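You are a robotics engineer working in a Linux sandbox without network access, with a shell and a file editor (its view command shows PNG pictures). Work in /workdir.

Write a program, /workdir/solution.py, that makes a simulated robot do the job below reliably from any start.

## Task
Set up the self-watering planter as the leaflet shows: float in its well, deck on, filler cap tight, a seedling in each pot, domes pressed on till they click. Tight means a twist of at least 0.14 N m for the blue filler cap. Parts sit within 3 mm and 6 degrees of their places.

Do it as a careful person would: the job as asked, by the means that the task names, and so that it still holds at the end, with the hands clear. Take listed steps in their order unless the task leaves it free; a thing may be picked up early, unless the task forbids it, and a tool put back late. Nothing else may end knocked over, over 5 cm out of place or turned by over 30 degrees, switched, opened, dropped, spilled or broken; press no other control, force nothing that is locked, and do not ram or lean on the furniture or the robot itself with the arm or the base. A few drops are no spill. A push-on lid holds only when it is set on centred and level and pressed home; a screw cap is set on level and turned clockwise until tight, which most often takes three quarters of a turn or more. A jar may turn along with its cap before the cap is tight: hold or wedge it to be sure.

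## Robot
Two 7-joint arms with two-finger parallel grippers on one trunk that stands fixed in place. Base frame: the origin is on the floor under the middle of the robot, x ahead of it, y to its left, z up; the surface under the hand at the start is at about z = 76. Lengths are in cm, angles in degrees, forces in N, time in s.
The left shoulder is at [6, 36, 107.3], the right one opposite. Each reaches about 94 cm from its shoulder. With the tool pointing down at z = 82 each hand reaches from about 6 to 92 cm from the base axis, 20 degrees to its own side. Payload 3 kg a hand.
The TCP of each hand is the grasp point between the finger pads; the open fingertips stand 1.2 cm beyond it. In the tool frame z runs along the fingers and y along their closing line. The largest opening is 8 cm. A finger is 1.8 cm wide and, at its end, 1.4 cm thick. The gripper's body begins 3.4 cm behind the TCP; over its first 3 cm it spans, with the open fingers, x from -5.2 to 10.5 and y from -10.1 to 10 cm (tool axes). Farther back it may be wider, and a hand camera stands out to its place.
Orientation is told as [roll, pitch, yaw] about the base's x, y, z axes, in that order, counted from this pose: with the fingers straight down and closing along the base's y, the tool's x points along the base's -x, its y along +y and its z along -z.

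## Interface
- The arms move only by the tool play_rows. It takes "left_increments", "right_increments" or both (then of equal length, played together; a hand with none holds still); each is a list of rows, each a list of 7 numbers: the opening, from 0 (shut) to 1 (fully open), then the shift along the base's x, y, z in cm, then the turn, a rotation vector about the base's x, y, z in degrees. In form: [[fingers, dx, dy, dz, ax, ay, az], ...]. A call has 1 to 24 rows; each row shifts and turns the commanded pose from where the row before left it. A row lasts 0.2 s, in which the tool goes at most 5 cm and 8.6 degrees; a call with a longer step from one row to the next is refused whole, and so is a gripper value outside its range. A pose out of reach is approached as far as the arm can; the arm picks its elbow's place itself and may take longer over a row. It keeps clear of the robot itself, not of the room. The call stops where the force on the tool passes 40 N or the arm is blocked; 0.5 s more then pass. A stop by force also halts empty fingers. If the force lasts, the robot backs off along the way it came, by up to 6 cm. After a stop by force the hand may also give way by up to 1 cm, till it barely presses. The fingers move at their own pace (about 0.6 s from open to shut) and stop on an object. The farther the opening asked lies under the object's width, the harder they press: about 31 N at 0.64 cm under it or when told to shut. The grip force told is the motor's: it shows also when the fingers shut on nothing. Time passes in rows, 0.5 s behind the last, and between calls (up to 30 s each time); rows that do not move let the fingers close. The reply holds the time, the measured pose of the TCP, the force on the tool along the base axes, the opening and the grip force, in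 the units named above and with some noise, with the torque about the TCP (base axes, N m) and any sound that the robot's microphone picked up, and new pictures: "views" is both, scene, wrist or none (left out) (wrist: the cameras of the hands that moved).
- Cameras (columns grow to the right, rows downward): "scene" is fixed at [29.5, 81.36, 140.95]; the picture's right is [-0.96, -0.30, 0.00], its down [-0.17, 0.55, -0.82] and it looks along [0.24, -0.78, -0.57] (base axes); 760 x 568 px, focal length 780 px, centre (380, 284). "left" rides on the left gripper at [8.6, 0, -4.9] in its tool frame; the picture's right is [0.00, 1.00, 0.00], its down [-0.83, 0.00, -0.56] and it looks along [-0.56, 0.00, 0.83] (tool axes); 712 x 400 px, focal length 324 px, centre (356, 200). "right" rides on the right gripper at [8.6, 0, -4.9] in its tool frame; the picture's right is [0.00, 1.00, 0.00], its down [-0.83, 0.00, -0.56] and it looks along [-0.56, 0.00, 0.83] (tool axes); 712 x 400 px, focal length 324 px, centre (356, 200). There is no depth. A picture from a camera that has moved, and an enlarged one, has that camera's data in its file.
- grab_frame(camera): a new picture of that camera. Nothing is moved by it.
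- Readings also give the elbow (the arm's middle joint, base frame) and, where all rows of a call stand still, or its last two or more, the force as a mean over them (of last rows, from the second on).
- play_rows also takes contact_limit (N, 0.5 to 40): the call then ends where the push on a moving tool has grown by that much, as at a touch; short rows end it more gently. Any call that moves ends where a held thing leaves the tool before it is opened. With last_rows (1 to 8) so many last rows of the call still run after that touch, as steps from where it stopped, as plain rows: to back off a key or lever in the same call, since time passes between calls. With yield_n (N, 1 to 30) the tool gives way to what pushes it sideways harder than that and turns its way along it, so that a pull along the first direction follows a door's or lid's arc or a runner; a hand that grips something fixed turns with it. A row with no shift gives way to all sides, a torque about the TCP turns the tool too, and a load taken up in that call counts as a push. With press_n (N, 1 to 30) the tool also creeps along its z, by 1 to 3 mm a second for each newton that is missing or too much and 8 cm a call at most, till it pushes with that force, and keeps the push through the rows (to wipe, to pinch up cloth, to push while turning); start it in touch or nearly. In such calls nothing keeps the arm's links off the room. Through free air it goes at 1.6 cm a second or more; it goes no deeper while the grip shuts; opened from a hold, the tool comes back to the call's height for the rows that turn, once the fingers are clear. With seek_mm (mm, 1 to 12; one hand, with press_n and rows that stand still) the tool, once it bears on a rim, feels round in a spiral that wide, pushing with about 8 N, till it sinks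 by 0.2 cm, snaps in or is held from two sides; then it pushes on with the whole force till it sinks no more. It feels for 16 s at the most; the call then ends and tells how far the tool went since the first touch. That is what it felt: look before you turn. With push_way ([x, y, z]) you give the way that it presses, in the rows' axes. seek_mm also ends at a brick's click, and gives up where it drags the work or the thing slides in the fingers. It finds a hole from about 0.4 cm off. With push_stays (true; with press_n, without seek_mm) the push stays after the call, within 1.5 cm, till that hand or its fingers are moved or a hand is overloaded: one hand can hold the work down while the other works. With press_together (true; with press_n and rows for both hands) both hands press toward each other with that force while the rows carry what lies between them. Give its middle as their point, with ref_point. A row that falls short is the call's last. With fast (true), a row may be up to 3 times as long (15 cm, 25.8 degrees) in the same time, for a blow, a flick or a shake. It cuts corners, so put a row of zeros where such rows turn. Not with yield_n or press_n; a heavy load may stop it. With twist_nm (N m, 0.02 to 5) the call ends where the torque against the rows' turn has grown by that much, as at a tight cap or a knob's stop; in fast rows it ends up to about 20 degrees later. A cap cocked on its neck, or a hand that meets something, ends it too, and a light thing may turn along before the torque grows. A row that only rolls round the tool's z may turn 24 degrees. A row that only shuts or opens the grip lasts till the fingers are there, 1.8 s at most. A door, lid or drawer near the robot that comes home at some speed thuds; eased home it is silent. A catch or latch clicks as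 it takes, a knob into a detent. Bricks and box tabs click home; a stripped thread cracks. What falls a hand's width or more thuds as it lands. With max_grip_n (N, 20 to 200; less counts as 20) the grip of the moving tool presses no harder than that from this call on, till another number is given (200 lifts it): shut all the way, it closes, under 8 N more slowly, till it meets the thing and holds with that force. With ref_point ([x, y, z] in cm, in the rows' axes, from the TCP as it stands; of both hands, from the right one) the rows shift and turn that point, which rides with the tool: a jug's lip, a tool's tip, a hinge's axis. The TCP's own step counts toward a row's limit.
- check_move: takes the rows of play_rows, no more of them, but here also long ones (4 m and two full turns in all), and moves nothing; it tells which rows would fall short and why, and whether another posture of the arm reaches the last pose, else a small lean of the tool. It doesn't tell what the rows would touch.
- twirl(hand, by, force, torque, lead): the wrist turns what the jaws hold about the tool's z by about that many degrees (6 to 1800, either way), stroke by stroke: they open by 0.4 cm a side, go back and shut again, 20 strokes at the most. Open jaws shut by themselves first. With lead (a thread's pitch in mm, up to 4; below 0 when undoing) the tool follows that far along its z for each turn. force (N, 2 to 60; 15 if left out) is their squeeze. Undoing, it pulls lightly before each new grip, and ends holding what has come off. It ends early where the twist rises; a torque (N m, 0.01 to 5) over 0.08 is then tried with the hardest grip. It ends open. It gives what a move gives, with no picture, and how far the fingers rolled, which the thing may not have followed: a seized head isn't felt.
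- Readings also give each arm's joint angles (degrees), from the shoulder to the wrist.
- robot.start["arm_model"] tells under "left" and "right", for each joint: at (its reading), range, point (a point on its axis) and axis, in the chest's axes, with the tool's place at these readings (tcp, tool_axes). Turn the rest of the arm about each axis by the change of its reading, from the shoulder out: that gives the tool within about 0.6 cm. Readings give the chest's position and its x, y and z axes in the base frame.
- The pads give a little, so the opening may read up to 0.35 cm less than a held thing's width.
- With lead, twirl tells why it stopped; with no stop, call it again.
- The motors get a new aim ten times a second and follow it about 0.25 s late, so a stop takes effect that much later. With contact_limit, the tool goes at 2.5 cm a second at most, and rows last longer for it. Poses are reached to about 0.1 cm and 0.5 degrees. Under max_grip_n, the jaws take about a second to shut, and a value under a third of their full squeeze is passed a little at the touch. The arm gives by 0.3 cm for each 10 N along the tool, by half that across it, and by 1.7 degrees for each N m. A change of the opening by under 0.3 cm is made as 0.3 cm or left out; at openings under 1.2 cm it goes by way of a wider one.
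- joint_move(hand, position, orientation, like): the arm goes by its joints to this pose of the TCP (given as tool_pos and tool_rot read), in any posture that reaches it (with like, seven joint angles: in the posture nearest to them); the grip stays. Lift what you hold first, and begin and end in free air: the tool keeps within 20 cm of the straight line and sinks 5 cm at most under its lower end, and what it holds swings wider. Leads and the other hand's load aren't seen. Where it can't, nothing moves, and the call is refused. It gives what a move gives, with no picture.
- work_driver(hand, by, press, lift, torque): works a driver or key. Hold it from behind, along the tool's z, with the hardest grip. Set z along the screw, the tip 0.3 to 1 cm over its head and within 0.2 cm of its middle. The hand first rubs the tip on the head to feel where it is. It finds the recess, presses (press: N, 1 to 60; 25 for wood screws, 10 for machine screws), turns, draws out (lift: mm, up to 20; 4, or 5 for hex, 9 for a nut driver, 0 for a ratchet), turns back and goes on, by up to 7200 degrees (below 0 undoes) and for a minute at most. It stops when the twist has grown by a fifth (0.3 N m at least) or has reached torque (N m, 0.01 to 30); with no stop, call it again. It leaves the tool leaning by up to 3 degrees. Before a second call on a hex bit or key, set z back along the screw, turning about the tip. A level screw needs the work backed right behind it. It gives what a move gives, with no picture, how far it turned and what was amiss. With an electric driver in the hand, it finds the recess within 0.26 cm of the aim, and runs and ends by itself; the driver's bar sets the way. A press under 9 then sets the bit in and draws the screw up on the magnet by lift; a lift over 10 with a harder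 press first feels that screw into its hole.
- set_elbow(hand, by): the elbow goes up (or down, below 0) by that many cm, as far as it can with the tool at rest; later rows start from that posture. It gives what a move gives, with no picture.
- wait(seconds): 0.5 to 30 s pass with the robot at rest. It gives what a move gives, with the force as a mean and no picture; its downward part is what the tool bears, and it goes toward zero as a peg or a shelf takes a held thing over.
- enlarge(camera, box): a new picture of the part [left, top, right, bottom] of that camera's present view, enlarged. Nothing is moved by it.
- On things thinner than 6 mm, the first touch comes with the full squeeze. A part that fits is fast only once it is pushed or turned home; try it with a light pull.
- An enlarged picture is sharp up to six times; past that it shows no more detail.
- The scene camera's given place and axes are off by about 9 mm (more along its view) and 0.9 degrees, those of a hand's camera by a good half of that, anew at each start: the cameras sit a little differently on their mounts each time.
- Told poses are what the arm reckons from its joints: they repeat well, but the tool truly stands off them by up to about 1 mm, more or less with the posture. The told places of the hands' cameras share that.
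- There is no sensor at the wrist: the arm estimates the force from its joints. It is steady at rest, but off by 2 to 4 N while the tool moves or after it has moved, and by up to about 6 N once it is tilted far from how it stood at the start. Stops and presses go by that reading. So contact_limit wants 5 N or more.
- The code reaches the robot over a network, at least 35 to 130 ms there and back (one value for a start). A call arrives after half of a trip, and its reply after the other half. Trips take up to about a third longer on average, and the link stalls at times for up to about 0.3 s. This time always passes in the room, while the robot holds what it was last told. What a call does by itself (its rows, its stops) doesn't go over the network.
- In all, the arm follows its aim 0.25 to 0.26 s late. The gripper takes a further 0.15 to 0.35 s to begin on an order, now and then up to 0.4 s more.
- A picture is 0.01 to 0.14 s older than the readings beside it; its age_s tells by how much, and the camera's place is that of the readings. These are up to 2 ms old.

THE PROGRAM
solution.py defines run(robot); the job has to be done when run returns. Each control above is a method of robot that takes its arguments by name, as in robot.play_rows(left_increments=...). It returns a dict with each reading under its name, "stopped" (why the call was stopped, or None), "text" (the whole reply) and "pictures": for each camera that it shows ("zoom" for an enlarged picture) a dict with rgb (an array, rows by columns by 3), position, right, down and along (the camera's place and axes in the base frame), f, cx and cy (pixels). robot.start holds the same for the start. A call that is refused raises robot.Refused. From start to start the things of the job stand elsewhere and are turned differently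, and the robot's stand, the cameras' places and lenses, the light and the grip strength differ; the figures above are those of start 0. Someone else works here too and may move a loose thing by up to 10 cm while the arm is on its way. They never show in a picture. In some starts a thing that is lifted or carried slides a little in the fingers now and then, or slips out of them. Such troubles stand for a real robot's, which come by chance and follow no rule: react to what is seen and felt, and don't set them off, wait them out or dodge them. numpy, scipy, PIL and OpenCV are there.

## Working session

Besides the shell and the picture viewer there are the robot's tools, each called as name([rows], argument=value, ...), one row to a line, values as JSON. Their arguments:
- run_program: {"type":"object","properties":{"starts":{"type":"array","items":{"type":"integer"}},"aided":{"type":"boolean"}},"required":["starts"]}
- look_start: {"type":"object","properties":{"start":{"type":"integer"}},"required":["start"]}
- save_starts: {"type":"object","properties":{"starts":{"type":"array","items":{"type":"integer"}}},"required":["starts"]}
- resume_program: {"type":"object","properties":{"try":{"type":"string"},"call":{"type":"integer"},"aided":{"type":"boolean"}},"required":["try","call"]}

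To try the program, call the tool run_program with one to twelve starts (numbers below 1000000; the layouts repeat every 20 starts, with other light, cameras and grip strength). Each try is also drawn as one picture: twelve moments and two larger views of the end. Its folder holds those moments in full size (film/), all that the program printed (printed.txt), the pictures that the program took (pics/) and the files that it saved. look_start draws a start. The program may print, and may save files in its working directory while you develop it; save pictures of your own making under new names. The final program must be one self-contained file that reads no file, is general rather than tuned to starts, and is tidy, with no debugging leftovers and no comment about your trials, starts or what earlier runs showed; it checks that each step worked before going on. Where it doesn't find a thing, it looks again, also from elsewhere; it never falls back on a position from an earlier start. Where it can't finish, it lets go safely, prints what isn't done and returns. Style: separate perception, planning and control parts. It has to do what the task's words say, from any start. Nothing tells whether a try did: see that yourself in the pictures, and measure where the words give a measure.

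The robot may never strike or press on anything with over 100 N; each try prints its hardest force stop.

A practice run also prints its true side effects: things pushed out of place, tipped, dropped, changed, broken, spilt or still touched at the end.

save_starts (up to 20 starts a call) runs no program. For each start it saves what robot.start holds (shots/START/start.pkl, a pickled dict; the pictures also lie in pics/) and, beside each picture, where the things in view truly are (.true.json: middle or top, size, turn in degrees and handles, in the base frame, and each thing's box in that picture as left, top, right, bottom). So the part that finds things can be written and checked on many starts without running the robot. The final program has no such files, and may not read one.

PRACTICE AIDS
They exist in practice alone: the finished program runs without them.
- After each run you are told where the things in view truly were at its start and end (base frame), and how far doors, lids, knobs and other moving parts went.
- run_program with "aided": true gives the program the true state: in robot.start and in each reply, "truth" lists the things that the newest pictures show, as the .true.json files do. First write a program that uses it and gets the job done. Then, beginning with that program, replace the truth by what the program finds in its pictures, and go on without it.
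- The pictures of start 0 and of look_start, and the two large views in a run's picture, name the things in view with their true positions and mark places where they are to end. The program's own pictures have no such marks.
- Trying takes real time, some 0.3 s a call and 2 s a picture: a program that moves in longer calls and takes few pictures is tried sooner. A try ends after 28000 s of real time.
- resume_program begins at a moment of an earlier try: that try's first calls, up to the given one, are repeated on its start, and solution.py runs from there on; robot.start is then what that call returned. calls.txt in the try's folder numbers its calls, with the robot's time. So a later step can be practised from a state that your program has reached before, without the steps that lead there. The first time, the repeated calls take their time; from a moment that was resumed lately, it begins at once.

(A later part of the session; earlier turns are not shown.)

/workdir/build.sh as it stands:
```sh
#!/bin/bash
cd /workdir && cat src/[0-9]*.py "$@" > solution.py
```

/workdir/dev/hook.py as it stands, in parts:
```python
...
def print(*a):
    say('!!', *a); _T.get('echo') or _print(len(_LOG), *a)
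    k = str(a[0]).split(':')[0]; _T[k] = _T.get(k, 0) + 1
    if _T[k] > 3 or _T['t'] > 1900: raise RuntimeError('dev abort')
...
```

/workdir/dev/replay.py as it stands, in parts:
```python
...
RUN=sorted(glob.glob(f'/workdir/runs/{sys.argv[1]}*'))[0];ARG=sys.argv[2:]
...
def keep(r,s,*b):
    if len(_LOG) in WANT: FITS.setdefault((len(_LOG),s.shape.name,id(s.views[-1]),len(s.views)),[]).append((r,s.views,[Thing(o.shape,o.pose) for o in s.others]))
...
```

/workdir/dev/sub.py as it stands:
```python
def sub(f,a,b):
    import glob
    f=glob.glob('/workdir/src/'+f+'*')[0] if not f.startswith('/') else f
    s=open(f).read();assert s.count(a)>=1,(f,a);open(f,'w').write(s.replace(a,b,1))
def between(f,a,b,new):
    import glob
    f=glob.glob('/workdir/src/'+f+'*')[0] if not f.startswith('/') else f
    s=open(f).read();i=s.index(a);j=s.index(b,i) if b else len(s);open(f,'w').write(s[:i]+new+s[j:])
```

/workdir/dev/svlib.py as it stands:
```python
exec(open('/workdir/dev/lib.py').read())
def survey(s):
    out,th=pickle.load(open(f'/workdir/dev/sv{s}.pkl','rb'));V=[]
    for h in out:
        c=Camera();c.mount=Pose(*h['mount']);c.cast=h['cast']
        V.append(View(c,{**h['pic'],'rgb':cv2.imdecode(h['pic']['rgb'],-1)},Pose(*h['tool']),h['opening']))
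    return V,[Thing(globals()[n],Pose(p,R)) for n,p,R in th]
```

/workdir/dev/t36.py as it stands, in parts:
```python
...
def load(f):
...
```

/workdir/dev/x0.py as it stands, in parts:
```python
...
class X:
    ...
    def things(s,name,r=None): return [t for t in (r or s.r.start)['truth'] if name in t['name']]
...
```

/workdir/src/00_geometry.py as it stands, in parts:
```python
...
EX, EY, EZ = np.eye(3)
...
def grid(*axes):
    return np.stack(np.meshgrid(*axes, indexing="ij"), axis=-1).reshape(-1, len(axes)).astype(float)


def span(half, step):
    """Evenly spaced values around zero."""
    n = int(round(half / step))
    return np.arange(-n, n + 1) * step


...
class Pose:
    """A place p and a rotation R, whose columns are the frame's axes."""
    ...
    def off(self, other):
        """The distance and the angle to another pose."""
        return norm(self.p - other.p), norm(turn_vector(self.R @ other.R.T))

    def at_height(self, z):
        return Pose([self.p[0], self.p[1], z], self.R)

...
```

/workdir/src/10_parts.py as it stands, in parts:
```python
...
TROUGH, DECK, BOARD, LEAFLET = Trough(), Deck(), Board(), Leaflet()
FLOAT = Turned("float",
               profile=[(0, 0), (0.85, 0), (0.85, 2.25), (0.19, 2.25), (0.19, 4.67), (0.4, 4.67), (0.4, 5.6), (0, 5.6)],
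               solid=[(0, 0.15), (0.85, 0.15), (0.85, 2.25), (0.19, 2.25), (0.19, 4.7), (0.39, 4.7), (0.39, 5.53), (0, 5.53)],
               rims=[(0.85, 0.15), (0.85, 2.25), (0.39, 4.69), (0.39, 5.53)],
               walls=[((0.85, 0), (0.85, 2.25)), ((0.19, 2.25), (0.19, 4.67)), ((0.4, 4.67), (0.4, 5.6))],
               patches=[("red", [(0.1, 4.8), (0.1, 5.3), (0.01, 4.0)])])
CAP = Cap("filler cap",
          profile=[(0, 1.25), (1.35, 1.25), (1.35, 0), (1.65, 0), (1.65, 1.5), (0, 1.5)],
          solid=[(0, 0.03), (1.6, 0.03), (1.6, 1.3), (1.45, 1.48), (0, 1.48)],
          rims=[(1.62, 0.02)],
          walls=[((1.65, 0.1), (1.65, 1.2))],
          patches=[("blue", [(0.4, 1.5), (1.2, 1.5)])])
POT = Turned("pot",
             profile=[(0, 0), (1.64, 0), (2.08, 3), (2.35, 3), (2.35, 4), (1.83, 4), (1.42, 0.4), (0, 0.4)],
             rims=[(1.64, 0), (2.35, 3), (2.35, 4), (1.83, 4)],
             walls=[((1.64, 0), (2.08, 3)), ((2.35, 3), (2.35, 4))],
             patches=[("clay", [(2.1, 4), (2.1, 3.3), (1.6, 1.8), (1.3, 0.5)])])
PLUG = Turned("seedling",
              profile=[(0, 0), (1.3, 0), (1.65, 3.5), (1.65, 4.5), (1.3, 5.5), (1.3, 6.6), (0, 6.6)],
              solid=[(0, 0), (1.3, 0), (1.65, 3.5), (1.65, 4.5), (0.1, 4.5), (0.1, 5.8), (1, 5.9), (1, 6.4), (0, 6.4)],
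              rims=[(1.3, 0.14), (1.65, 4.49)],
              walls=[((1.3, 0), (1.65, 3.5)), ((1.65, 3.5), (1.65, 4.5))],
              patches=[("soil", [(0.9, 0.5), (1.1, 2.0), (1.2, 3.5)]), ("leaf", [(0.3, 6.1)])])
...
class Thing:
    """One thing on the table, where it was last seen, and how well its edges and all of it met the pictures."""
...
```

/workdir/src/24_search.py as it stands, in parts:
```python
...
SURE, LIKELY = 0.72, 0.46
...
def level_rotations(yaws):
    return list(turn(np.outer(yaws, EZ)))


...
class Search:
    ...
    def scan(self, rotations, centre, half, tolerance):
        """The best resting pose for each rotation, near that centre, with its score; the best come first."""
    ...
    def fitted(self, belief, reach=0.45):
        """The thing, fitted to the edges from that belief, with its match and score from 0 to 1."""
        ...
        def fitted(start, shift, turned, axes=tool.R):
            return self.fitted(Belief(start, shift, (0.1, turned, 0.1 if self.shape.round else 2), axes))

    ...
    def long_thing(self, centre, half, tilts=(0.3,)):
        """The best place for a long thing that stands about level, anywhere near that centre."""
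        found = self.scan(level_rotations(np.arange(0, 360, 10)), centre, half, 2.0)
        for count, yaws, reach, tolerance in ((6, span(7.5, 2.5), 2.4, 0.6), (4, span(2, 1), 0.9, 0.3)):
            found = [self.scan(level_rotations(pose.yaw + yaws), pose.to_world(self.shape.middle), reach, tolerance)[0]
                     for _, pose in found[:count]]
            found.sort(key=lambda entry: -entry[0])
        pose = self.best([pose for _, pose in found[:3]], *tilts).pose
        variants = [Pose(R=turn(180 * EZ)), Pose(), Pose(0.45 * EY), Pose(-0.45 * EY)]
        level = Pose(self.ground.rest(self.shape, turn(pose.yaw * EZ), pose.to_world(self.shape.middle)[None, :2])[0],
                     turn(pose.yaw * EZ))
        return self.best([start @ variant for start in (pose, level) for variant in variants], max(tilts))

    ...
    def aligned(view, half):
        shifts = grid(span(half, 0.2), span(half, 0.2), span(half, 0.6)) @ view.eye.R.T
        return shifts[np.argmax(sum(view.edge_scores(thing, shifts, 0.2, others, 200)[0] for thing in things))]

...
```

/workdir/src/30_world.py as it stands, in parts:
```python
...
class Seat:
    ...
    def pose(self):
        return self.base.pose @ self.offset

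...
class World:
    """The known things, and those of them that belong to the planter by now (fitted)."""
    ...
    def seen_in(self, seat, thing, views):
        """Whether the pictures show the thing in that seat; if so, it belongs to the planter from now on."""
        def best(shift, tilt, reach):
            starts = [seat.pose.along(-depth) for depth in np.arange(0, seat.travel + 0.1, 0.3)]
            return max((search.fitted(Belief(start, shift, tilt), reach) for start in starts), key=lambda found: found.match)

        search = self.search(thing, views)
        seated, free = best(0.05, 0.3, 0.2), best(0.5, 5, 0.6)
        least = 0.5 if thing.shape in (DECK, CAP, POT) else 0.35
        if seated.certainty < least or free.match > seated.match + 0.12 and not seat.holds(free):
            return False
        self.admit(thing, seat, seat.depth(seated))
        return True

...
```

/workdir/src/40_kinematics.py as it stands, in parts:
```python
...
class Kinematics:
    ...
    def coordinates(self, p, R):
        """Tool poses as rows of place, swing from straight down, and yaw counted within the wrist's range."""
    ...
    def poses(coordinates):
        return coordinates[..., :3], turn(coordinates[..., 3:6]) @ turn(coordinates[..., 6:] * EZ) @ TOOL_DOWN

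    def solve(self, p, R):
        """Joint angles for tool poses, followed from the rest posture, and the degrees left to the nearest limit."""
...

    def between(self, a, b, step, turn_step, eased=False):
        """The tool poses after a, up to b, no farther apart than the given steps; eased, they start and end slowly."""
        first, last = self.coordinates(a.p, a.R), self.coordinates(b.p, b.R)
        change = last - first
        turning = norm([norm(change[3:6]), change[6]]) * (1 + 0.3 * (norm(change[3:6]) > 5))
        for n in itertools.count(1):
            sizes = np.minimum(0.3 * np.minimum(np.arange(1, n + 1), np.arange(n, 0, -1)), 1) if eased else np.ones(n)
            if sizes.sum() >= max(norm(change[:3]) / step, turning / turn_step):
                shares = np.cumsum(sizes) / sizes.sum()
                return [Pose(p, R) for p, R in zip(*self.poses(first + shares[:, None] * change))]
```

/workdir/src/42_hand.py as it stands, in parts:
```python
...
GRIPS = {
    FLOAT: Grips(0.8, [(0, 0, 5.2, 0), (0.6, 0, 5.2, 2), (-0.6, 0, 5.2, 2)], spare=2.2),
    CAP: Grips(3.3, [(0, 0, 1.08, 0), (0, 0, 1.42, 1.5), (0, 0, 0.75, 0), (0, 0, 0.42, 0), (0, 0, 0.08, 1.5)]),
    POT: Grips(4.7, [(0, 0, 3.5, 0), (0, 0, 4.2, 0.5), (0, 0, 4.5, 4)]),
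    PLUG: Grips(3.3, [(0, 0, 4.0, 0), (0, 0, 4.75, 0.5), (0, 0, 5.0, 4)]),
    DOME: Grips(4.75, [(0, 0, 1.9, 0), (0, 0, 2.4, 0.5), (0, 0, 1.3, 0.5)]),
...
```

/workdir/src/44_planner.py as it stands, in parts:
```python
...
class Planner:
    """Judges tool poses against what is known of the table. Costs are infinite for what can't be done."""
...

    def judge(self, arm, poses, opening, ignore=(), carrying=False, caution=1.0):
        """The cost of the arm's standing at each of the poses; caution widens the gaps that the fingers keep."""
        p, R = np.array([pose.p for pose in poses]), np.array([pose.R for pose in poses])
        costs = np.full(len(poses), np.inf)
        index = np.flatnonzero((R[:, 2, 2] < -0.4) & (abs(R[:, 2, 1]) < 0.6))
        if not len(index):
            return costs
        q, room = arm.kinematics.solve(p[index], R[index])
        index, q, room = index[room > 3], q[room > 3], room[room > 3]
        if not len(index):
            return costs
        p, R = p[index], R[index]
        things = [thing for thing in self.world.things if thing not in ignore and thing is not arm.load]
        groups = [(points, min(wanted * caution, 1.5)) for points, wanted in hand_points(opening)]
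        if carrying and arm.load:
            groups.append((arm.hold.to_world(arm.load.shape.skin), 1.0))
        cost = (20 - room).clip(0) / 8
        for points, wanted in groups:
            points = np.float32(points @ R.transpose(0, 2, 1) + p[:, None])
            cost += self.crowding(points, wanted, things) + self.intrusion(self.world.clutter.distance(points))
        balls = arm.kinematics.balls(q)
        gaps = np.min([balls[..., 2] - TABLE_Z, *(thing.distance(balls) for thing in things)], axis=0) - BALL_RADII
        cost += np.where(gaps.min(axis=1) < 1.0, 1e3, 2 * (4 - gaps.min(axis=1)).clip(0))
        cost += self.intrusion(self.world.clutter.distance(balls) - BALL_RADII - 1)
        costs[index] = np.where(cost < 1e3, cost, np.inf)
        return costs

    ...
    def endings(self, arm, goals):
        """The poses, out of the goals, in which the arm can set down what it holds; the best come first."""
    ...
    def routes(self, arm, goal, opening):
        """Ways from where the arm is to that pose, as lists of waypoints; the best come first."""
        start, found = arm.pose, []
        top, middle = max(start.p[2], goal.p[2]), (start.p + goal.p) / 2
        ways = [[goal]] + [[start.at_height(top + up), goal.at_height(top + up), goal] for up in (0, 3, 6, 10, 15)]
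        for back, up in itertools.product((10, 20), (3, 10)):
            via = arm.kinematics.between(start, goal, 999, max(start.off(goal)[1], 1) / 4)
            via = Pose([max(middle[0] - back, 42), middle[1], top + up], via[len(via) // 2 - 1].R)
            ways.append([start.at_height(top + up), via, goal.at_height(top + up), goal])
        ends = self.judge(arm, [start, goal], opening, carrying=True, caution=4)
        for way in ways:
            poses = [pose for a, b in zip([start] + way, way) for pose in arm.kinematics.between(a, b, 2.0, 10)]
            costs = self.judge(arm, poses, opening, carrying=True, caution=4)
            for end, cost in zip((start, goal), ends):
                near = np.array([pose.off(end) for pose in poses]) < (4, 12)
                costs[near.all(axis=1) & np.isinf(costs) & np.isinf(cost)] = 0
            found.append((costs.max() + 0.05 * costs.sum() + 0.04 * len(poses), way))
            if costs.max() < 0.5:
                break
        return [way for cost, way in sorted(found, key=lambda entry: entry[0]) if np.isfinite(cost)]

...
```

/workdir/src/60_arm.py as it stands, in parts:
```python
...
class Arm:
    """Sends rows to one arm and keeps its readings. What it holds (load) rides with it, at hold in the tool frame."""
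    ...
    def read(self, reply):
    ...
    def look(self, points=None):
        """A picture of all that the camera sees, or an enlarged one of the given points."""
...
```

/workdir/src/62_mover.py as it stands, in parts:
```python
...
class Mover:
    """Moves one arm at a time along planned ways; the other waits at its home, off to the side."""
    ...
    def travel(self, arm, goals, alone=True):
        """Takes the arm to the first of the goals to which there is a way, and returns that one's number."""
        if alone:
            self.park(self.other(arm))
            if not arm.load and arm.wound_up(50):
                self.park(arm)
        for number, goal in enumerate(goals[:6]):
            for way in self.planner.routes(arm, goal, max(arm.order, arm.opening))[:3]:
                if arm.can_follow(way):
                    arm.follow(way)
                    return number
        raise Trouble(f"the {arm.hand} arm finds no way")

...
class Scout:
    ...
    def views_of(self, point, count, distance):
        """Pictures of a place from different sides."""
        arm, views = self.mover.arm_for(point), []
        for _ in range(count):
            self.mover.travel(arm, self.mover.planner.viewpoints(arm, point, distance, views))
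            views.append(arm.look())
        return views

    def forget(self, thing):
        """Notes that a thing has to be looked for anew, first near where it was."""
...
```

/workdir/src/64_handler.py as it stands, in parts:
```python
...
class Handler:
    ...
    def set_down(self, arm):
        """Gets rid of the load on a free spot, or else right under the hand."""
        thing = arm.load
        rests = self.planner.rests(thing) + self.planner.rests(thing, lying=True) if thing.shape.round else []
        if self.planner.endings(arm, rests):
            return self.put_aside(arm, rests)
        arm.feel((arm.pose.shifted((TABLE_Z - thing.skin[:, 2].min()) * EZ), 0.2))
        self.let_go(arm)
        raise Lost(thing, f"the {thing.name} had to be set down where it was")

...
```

View /workdir/v/a.png

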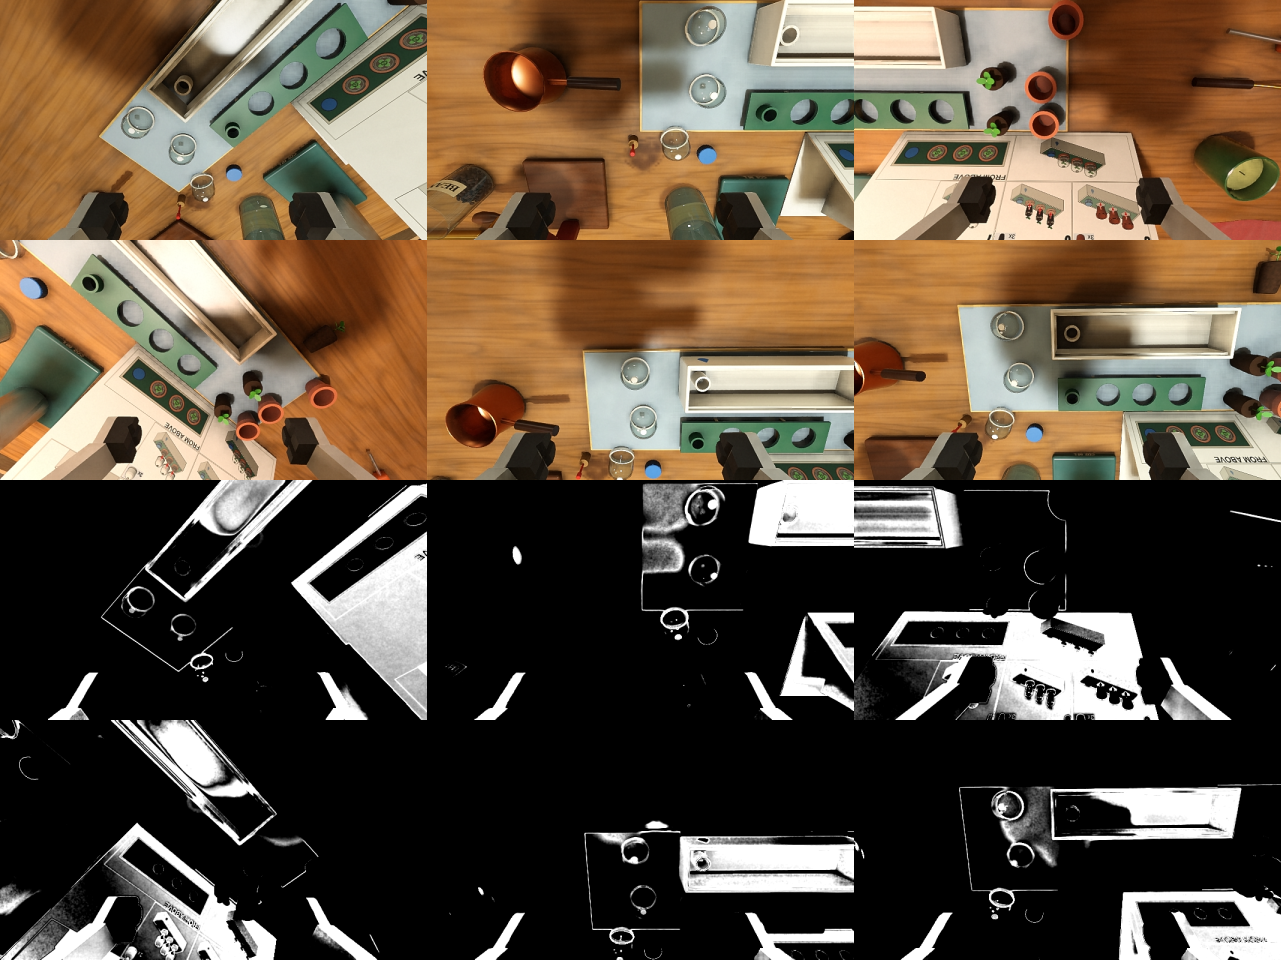

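```bash
cd /workdir && cat > /tmp/e.py <<'EOF'
exec(open('/workdir/dev/sub.py').read())
sub('24','''        found = self.scan(level_rotations(np.arange(0, 360, 10)), centre, half, 2.0)
        for count, yaws, reach, tolerance in ((6, span(7.5, 2.5), 2.4, 0.6), (4, span(2, 1), 0.9, 0.3)):''','''        quarters, rotations = centre[:2] + half / 2 * grid((-1, 1), (-1, 1)), level_rotations(np.arange(0, 360, 10))
        found = [entry for quarter in quarters for entry in self.scan(rotations, quarter, half / 2, 2.0)[:4]]
        for count, yaws, reach, tolerance in ((16, span(7.5, 2.5), 2.4, 0.6), (4, span(2, 1), 0.9, 0.3)):''')
sub('30','''        least = 0.5 if thing.shape in (DECK, CAP, POT) else 0.35
''','''        least = 0.35 if thing.shape in (FLOAT, PLUG) else LIKELY
''')
sub('62','''            views.append(arm.look())
        return views''','''            views.append(arm.look())
            if arm.load:
                views[-1].fingers.append(Thing(arm.load.shape, arm.load.pose))
        return views''')
EOF
python /tmp/e.py; (time python dev/t37.py 022_start18) 2>&1 | cut -c1-200; cat dev/t33.py dev/getsurvey.py; ls -d runs/02* runs/019* | tr '\n' ' '
```

```text
long work board [71.34 -0.14 76.56] 90.0 0.4 0.55 0.58 
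long deck [77.41  0.34 78.94] -89.4 2.1 0.68 0.63  err[ 0.11  0.34 -0.36] tilt 2.1/0 yaw0.6
calib 0.92 [' err[-0.    0.04 -0.07] tilt 0.2/0 yaw0.0'] [(array([ 0.31, -0.32,  0.76]), array([-0.49, -0.35,  0.21])), (array([ 0.26,  0.02, -0.86]), array([ 0.32, -0.33, -0.23]))]
long trough [66.28  0.04 79.89] -90.0 0.1 0.77 0.84  err[-0.02  0.04 -0.11] tilt 0.1/0 yaw0.0
calib 0.92 [' err[-0.    0.05  0.02] tilt 0.1/0 yaw0.0', ' err[-0.01  0.05 -0.03] tilt 0.0/0 yaw0.0'] [(array([ 0.33, -0.29,  0.67]), array([-0.5 , -0.37,  0.18])), (array([ 0.28, -0.  , -0.94]), arra
long work board [71.67  0.04 76.42] -90.0 0.9 0.71 0.8 
long leaflet [91.44 20.63 89.76] -89.9 0.3 0.71 0.77 

real	0m21.081s
user	0m19.703s
sys	0m0.520s
exec(open('/workdir/dev/svlib.py').read())
names={id(v):k for k,v in globals().items() if k.isupper()}
for s in sys.argv[1:]:
    V,known=survey(s);C=Clutter()
    for v in V: C.add(v,known)
    pickle.dump(([(names[id(t.shape)],t.pose.p,t.pose.R) for t in known],C.seen,C.bare),open(f'/workdir/dev/w{s}.pkl','wb'))
"getsurvey.py RUN : saves the survey's pictures and the found things"
import sys,pickle
src=open('/workdir/dev/replay.py').read()
sys.argv=[sys.argv[0],sys.argv[1],'quiet']
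a,b=src.split("_T['echo']=True")
exec(a)
VS=[]
after(Clutter,'add',lambda r,s,v,k:VS.append(v))
def done(r,s,known):
    names={id(v):k for k,v in globals().items() if k.isupper()}
    out=[dict(pic=dict(rgb=cv2.imencode('.png',v.rgb)[1],position=v.told.p,right=v.told.R[:,0],down=v.told.R[:,1],along=v.told.R[:,2],f=v.f,cx=v.centre[0]+.5,cy=v.centre[1]+.5),tool=(v.tool.p,v.tool.R),opening=2*norm(v.fingers[0].pose.p-v.tool.p),mount=(v.camera.mount.p,v.camera.mount.R),cast=v.camera.cast) for v in VS]
    pickle.dump((out,[(names[id(t.shape)],t.pose.p,t.pose.R) for t in known]),open('/workdir/dev/sv%s.pkl'%RUN.split('start')[1],'wb'));raise End
after(Clutter,'conclude',done)
exec("_T['echo']=True"+b)
runs/019_start1 runs/019_start14 runs/019_start15 runs/019_start16 runs/019_start17 runs/019_start2 runs/019_start4 runs/020_start10 runs/020_start11 runs/020_start12 runs/020_start3 runs/020_start5 runs/020_start6 runs/020_start7 runs/021_start10 runs/021_start11 runs/021_start12 runs/021_start16 runs/021_start17 runs/021_start2 runs/021_start4 runs/022_start12 runs/022_start13 runs/022_start17 runs/022_start18 runs/022_start19 runs/022_start2 runs/022_start4 
```

```bash
cd /workdir && cat > dev/t38.py <<'EOF'
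"stop at a failing travel and keep the state for questions: t38.py RUN"
import sys
RUN0=sys.argv[1]
src=open('/workdir/dev/replay.py').read()
a,b=src.split("_T['echo']=True")
sys.argv=['x',RUN0,'own','quiet']
exec(a)
_p=_print
_tr=Mover.travel
def travel(s,arm,goals,alone=True):
    try: return _tr(s,arm,goals,alone)
    except Trouble as t:
        if 'no way' in str(t):
            w=s.planner.world;names={id(v):k for k,v in globals().items() if k.isupper()}
            pickle.dump(dict(things=[(names[id(t.shape)],t.pose.p,t.pose.R,t in w.fitted) for t in w.things],seen=w.clutter.seen,bare=w.clutter.bare,dist=w.clutter.distances,open=w.clutter.open_table,hand=arm.hand,pose=(arm.pose.p,arm.pose.R),load=w.things.index(arm.load) if arm.load else None,hold=(arm.hold.p,arm.hold.R),opening=arm.opening,goals=[(g.p,g.R) for g in goals],start=arm.robot.start),open('/workdir/dev/noway.pkl','wb'));raise End
        raise
Mover.travel=travel
exec("_T['echo']=True"+b)
EOF
python dev/t38.py 022_start4; cat > dev/t39.py <<'EOF'
import sys,glob,os,pickle,time
for _f in sorted(glob.glob('/workdir/src/[0-9]*.py')): exec(compile(open(_f).read(),_f,'exec'))
np.set_printoptions(precision=1,suppress=True,linewidth=200)
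d=pickle.load(open('/workdir/dev/noway.pkl','rb'));w=World()
for n,p,R,fit in d['things']:
    t=Thing(globals()[n],Pose(p,R));w.things.append(t)
    if fit: w.fitted.append(t)
w.clutter.distances,w.clutter.open_table=d['dist'],d['open']
class R0: start=d['start']
arm=Arm(R0,d['hand']);arm.pose=Pose(*d['pose']);arm.opening=d['opening'];arm.order=0;arm.load=w.things[d['load']];arm.hold=Pose(*d['hold']);arm.grips=GRIPS[arm.load.shape]
P=Planner(w);goals=[Pose(*g) for g in d['goals']];K=arm.kinematics
def info(p):
    q,room=K.solve(p.p[None],p.R[None]);return K.coordinates(p.p,p.R),q[0],room[0].round(1),p.R[2].round(2),P.judge(arm,[p],arm.opening,carrying=True,caution=4)
if __name__=='__main__':
  print('start',*info(arm.pose));print(len(goals))
  for g in goals[:6]: print('goal',*info(g),len(P.routes(arm,g,arm.opening)))
  for p in K.between(arm.pose,goals[0],2,10): print(*info(p))
EOF
python dev/t39.py
```

```text
start [ 51.1  35.4  82.  -46.7 -13.4   0.  105.9] [ -8.   19.   -4.2 140.4  76.9  51.6  26.8] 33.6 [ 0.8 -0.  -0.7] [0.1]
12
goal [ 41.6  36.2  85.  -30.3   0.5   0.  -90.8] [   4.1    0.6  -12.7  156.9   50.8   40.2 -144. ] 17.1 [-0.5 -0.  -0.9] [0.4] 0
goal [ 41.6  36.2  85.  -26.5 -14.7   0.  -60.8] [  16.9   -2.7  -20.2  162.    77.3   26.9 -136.8] 12.0 [-0.5 -0.  -0.9] [1.] 0
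goal [ 41.6  36.2  85.  -29.4  -7.3   0.  -75.8] [   9.4   -1.3  -16.   160.    62.8   33.8 -139.6] 14.0 [-0.5 -0.  -0.9] [0.7] 0
goal [ 41.5  36.2  85.  -21.8 -21.1   0.  -45.8] [  27.8   -3.1  -27.   162.3   95.    19.7 -136.7] 11.7 [-0.5 -0.  -0.9] [1.] 0
goal [  41.6   36.2   85.   -29.1    8.3    0.  -105.8] [   0.6    2.7   -9.7  153.3   40.4   45.7 -149.2] 20.7 [-0.5 -0.  -0.9] [0.] 0
goal [  41.7   36.2   85.   -26.    15.6    0.  -120.8] [  -1.7    4.8   -6.9  149.9   31.2   50.3 -154.9] 24.1 [-0.5 -0.  -0.9] [0.] 0
[ 50.8  35.5  82.1 -46.1 -12.9   0.   98.4] [ -7.7  18.3  -4.3 141.   76.2  51.   19.9] 33.0 [ 0.7 -0.1 -0.7] [0.]
[ 50.4  35.5  82.2 -45.4 -12.4   0.   90.8] [ -7.4  17.6  -4.4 141.7  75.5  50.5  13.1] 32.3 [ 0.7 -0.2 -0.7] [0.]
[ 50.   35.5  82.3 -44.8 -11.8   0.   83.2] [ -7.2  16.9  -4.5 142.3  74.7  49.9   6.3] 31.7 [ 0.7 -0.3 -0.7] [0.]
[ 49.7  35.6  82.4 -44.2 -11.3   0.   75.7] [ -6.9  16.2  -4.6 143.   74.   49.3  -0.5] 31.0 [ 0.6 -0.3 -0.7] [0.]
[ 49.3  35.6  82.5 -43.6 -10.7   0.   68.1] [ -6.6  15.5  -4.7 143.6  73.2  48.8  -7.3] 30.4 [ 0.6 -0.4 -0.7] [0.]
[ 48.9  35.6  82.7 -42.9 -10.2   0.   60.5] [ -6.3  14.8  -4.9 144.2  72.4  48.2 -14. ] 29.8 [ 0.5 -0.5 -0.7] [0.]
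[ 48.6  35.6  82.8 -42.3  -9.7   0.   53. ] [ -6.   14.1  -5.  144.9  71.6  47.7 -20.8] 29.1 [ 0.4 -0.5 -0.7] [0.]
[ 48.2  35.7  82.9 -41.7  -9.1   0.   45.4] [ -5.6  13.4  -5.2 145.5  70.7  47.2 -27.5] 28.5 [ 0.4 -0.6 -0.7] [0.]
[ 47.8  35.7  83.  -41.   -8.6   0.   37.8] [ -5.3  12.7  -5.4 146.2  69.9  46.7 -34.2] 27.8 [ 0.3 -0.6 -0.7] [inf]
[ 47.5  35.7  83.1 -40.4  -8.1   0.   30.3] [ -4.9  12.   -5.6 146.8  69.   46.2 -40.8] 27.2 [ 0.2 -0.6 -0.8] [inf]
[ 47.1  35.8  83.3 -39.8  -7.5   0.   22.7] [ -4.5  11.3  -5.9 147.4  68.1  45.7 -47.5] 26.6 [ 0.1 -0.6 -0.8] [inf]
[ 46.7  35.8  83.4 -39.1  -7.    0.   15.1] [ -4.1  10.6  -6.1 148.1  67.1  45.3 -54.1] 25.9 [ 0.1 -0.6 -0.8] [inf]
[ 46.4  35.8  83.5 -38.5  -6.5   0.    7.5] [ -3.6   9.9  -6.4 148.7  66.2  44.8 -60.7] 25.3 [-0.  -0.6 -0.8] [inf]
[ 46.   35.9  83.6 -37.9  -5.9   0.   -0. ] [ -3.2   9.2  -6.7 149.3  65.2  44.4 -67.3] 24.7 [-0.1 -0.6 -0.8] [inf]
[ 45.6  35.9  83.7 -37.2  -5.4   0.   -7.6] [ -2.7   8.5  -7.1 150.   64.2  43.9 -73.8] 24.0 [-0.2 -0.6 -0.8] [0.]
[ 45.3  35.9  83.9 -36.6  -4.8   0.  -15.2] [ -2.2   7.8  -7.4 150.6  63.1  43.5 -80.4] 23.4 [-0.2 -0.6 -0.8] [0.]
[ 44.9  36.   84.  -36.   -4.3   0.  -22.7] [ -1.7   7.1  -7.8 151.2  62.1  43.1 -86.9] 22.8 [-0.3 -0.5 -0.8] [0.]
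[ 44.5  36.   84.1 -35.3  -3.8   0.  -30.3] [ -1.1   6.4  -8.2 151.9  61.   42.7 -93.3] 22.1 [-0.3 -0.5 -0.8] [0.]
[ 44.2  36.   84.2 -34.7  -3.2   0.  -37.9] [ -0.5   5.7  -8.7 152.5  59.8  42.4 -99.8] 21.5 [-0.4 -0.4 -0.8] [0.]
[ 43.8  36.   84.3 -34.1  -2.7   0.  -45.4] [   0.1    5.    -9.2  153.1   58.7   42.  -106.2] 20.9 [-0.4 -0.4 -0.8] [0.]
[ 43.5  36.1  84.4 -33.5  -2.2   0.  -53. ] [   0.7    4.3   -9.7  153.7   57.5   41.7 -112.6] 20.3 [-0.5 -0.3 -0.8] [0.]
[ 43.1  36.1  84.6 -32.8  -1.6   0.  -60.6] [   1.3    3.5  -10.2  154.4   56.2   41.3 -118.9] 19.6 [-0.5 -0.2 -0.8] [0.]
[ 42.7  36.1  84.7 -32.2  -1.1   0.  -68.1] [   2.     2.8  -10.8  155.    54.9   41.  -125.3] 19.0 [-0.5 -0.2 -0.8] [0.1]
[ 42.4  36.2  84.8 -31.6  -0.6   0.  -75.7] [   2.7    2.1  -11.4  155.6   53.6   40.7 -131.6] 18.4 [-0.5 -0.1 -0.8] [0.2]
[ 42.   36.2  84.9 -30.9  -0.    0.  -83.3] [   3.4    1.4  -12.   156.2   52.2   40.4 -137.8] 17.8 [-0.5 -0.1 -0.9] [0.3]
[ 41.6  36.2  85.  -30.3   0.5   0.  -90.8] [   4.1    0.6  -12.7  156.9   50.8   40.2 -144. ] 17.1 [-0.5 -0.  -0.9] [0.4]
```

```bash
cd /workdir && cat > /tmp/e.py <<'EOF'
exec(open('/workdir/dev/sub.py').read())
sub('44','index = np.flatnonzero((R[:, 2, 2] < -0.4) & (abs(R[:, 2, 1]) < 0.6))','index = np.flatnonzero((R[:, 2, 2] < -0.4) & (abs(R[:, 2, 1]) < (0.9 if under_way else 0.6)))')
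sub('44','''ignore=(), carrying=False, caution=1.0):
        """The cost of the arm's standing at each of the poses; caution widens the gaps that the fingers keep."""''','''ignore=(), under_way=False, caution=1.0):
        """The cost of the arm's being at each of the poses. Under way its load counts too; caution widens the gaps."""''')
import glob
for f in glob.glob('/workdir/src/*.py')+['/workdir/dev/t39.py']:
    s=open(f).read();open(f,'w').write(s.replace('carrying=True','under_way=True').replace('if carrying and','if under_way and'))
sub('44','''        for back, up in itertools.product((10, 20), (3, 10)):
            via = arm.kinematics.between(start, goal, 999, max(start.off(goal)[1], 1) / 4)
            via = Pose([max(middle[0] - back, 42), middle[1], top + up], via[len(via) // 2 - 1].R)
            ways.append([start.at_height(top + up), via, goal.at_height(top + up), goal])
''','''        halfway = arm.kinematics.halfway(start, goal)
        for back, up, via in itertools.product((10, 20), (3, 10), (halfway, halfway.aligned(-EZ))):
            via = Pose([max(halfway.p[0] - back, 42), halfway.p[1], top + up], via.R)
            ways.append([start.at_height(top + up), via, goal.at_height(top + up), goal])
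''')
sub('44','''        start, found = arm.pose, []
        top, middle = max(start.p[2], goal.p[2]), (start.p + goal.p) / 2
''','''        start, found = arm.pose, []
        top = max(start.p[2], goal.p[2])
''')
sub('40','''    def between(self''','''    def halfway(self, a, b):
        return Pose(*self.poses((self.coordinates(a.p, a.R) + self.coordinates(b.p, b.R)) / 2))

    def between(self''')
sub('62','''        for number, goal in enumerate(goals[:6]):
            for way in self.planner.routes(arm, goal, max(arm.order, arm.opening))[:3]:''','''        numbers = range(len(goals))
        for number in (*numbers[:3], *numbers[3::len(goals) // 6 + 1]):
            for way in self.planner.routes(arm, goals[number], max(arm.order, arm.opening))[:3]:''')
sub('64','        if self.planner.endings(arm, rests):','        if arm.attempts < 5 and self.planner.endings(arm, rests):')
EOF
python /tmp/e.py; python dev/t39.py | head -8; grep -n carrying src/*.py dev/*.py | head
```

```text
start [ 51.1  35.4  82.  -46.7 -13.4   0.  105.9] [ -8.   19.   -4.2 140.4  76.9  51.6  26.8] 33.6 [ 0.8 -0.  -0.7] [0.1]
12
goal [ 41.6  36.2  85.  -30.3   0.5   0.  -90.8] [   4.1    0.6  -12.7  156.9   50.8   40.2 -144. ] 17.1 [-0.5 -0.  -0.9] [0.4] 1
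goal [ 41.6  36.2  85.  -26.5 -14.7   0.  -60.8] [  16.9   -2.7  -20.2  162.    77.3   26.9 -136.8] 12.0 [-0.5 -0.  -0.9] [1.] 14
goal [ 41.6  36.2  85.  -29.4  -7.3   0.  -75.8] [   9.4   -1.3  -16.   160.    62.8   33.8 -139.6] 14.0 [-0.5 -0.  -0.9] [0.7] 14
goal [ 41.5  36.2  85.  -21.8 -21.1   0.  -45.8] [  27.8   -3.1  -27.   162.3   95.    19.7 -136.7] 11.7 [-0.5 -0.  -0.9] [1.] 8
goal [  41.6   36.2   85.   -29.1    8.3    0.  -105.8] [   0.6    2.7   -9.7  153.3   40.4   45.7 -149.2] 20.7 [-0.5 -0.  -0.9] [0.] 1
goal [  41.7   36.2   85.   -26.    15.6    0.  -120.8] [  -1.7    4.8   -6.9  149.9   31.2   50.3 -154.9] 24.1 [-0.5 -0.  -0.9] [0.] 1
dev/solution_020.py:1405:    def judge(self, arm, poses, opening, ignore=(), carrying=False, caution=1.0):
dev/solution_020.py:1419:        if carrying and arm.load:
dev/solution_020.py:1542:        ends = self.judge(arm, [start, goal], opening, carrying=True, caution=4)
dev/solution_020.py:1545:            costs = self.judge(arm, poses, opening, carrying=True, caution=4)
dev/solution_020.py:1557:        costs = self.judge(arm, poses, arm.opening, carrying=True, caution=5) + self.awkwardness(arm, poses)
dev/solution_020.py:1745:                if np.isfinite(self.planner.judge(arm, [pose], arm.opening, carrying=True, caution=6)[0]):
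```

```bash
cd /workdir && python dev/mkfault.py 13:domeoff,pot,trough1 18:trough3 19:trough2,domeoff 2:dome && ./build.sh dev/hook.py dev/fault.py && python -c "import ast;ast.parse(open('solution.py').read())" && free -m
```

```text
               total        used        free      shared  buff/cache   available
Mem:            3984         387        3256          13         575        3597
Swap:              0           0           0
```

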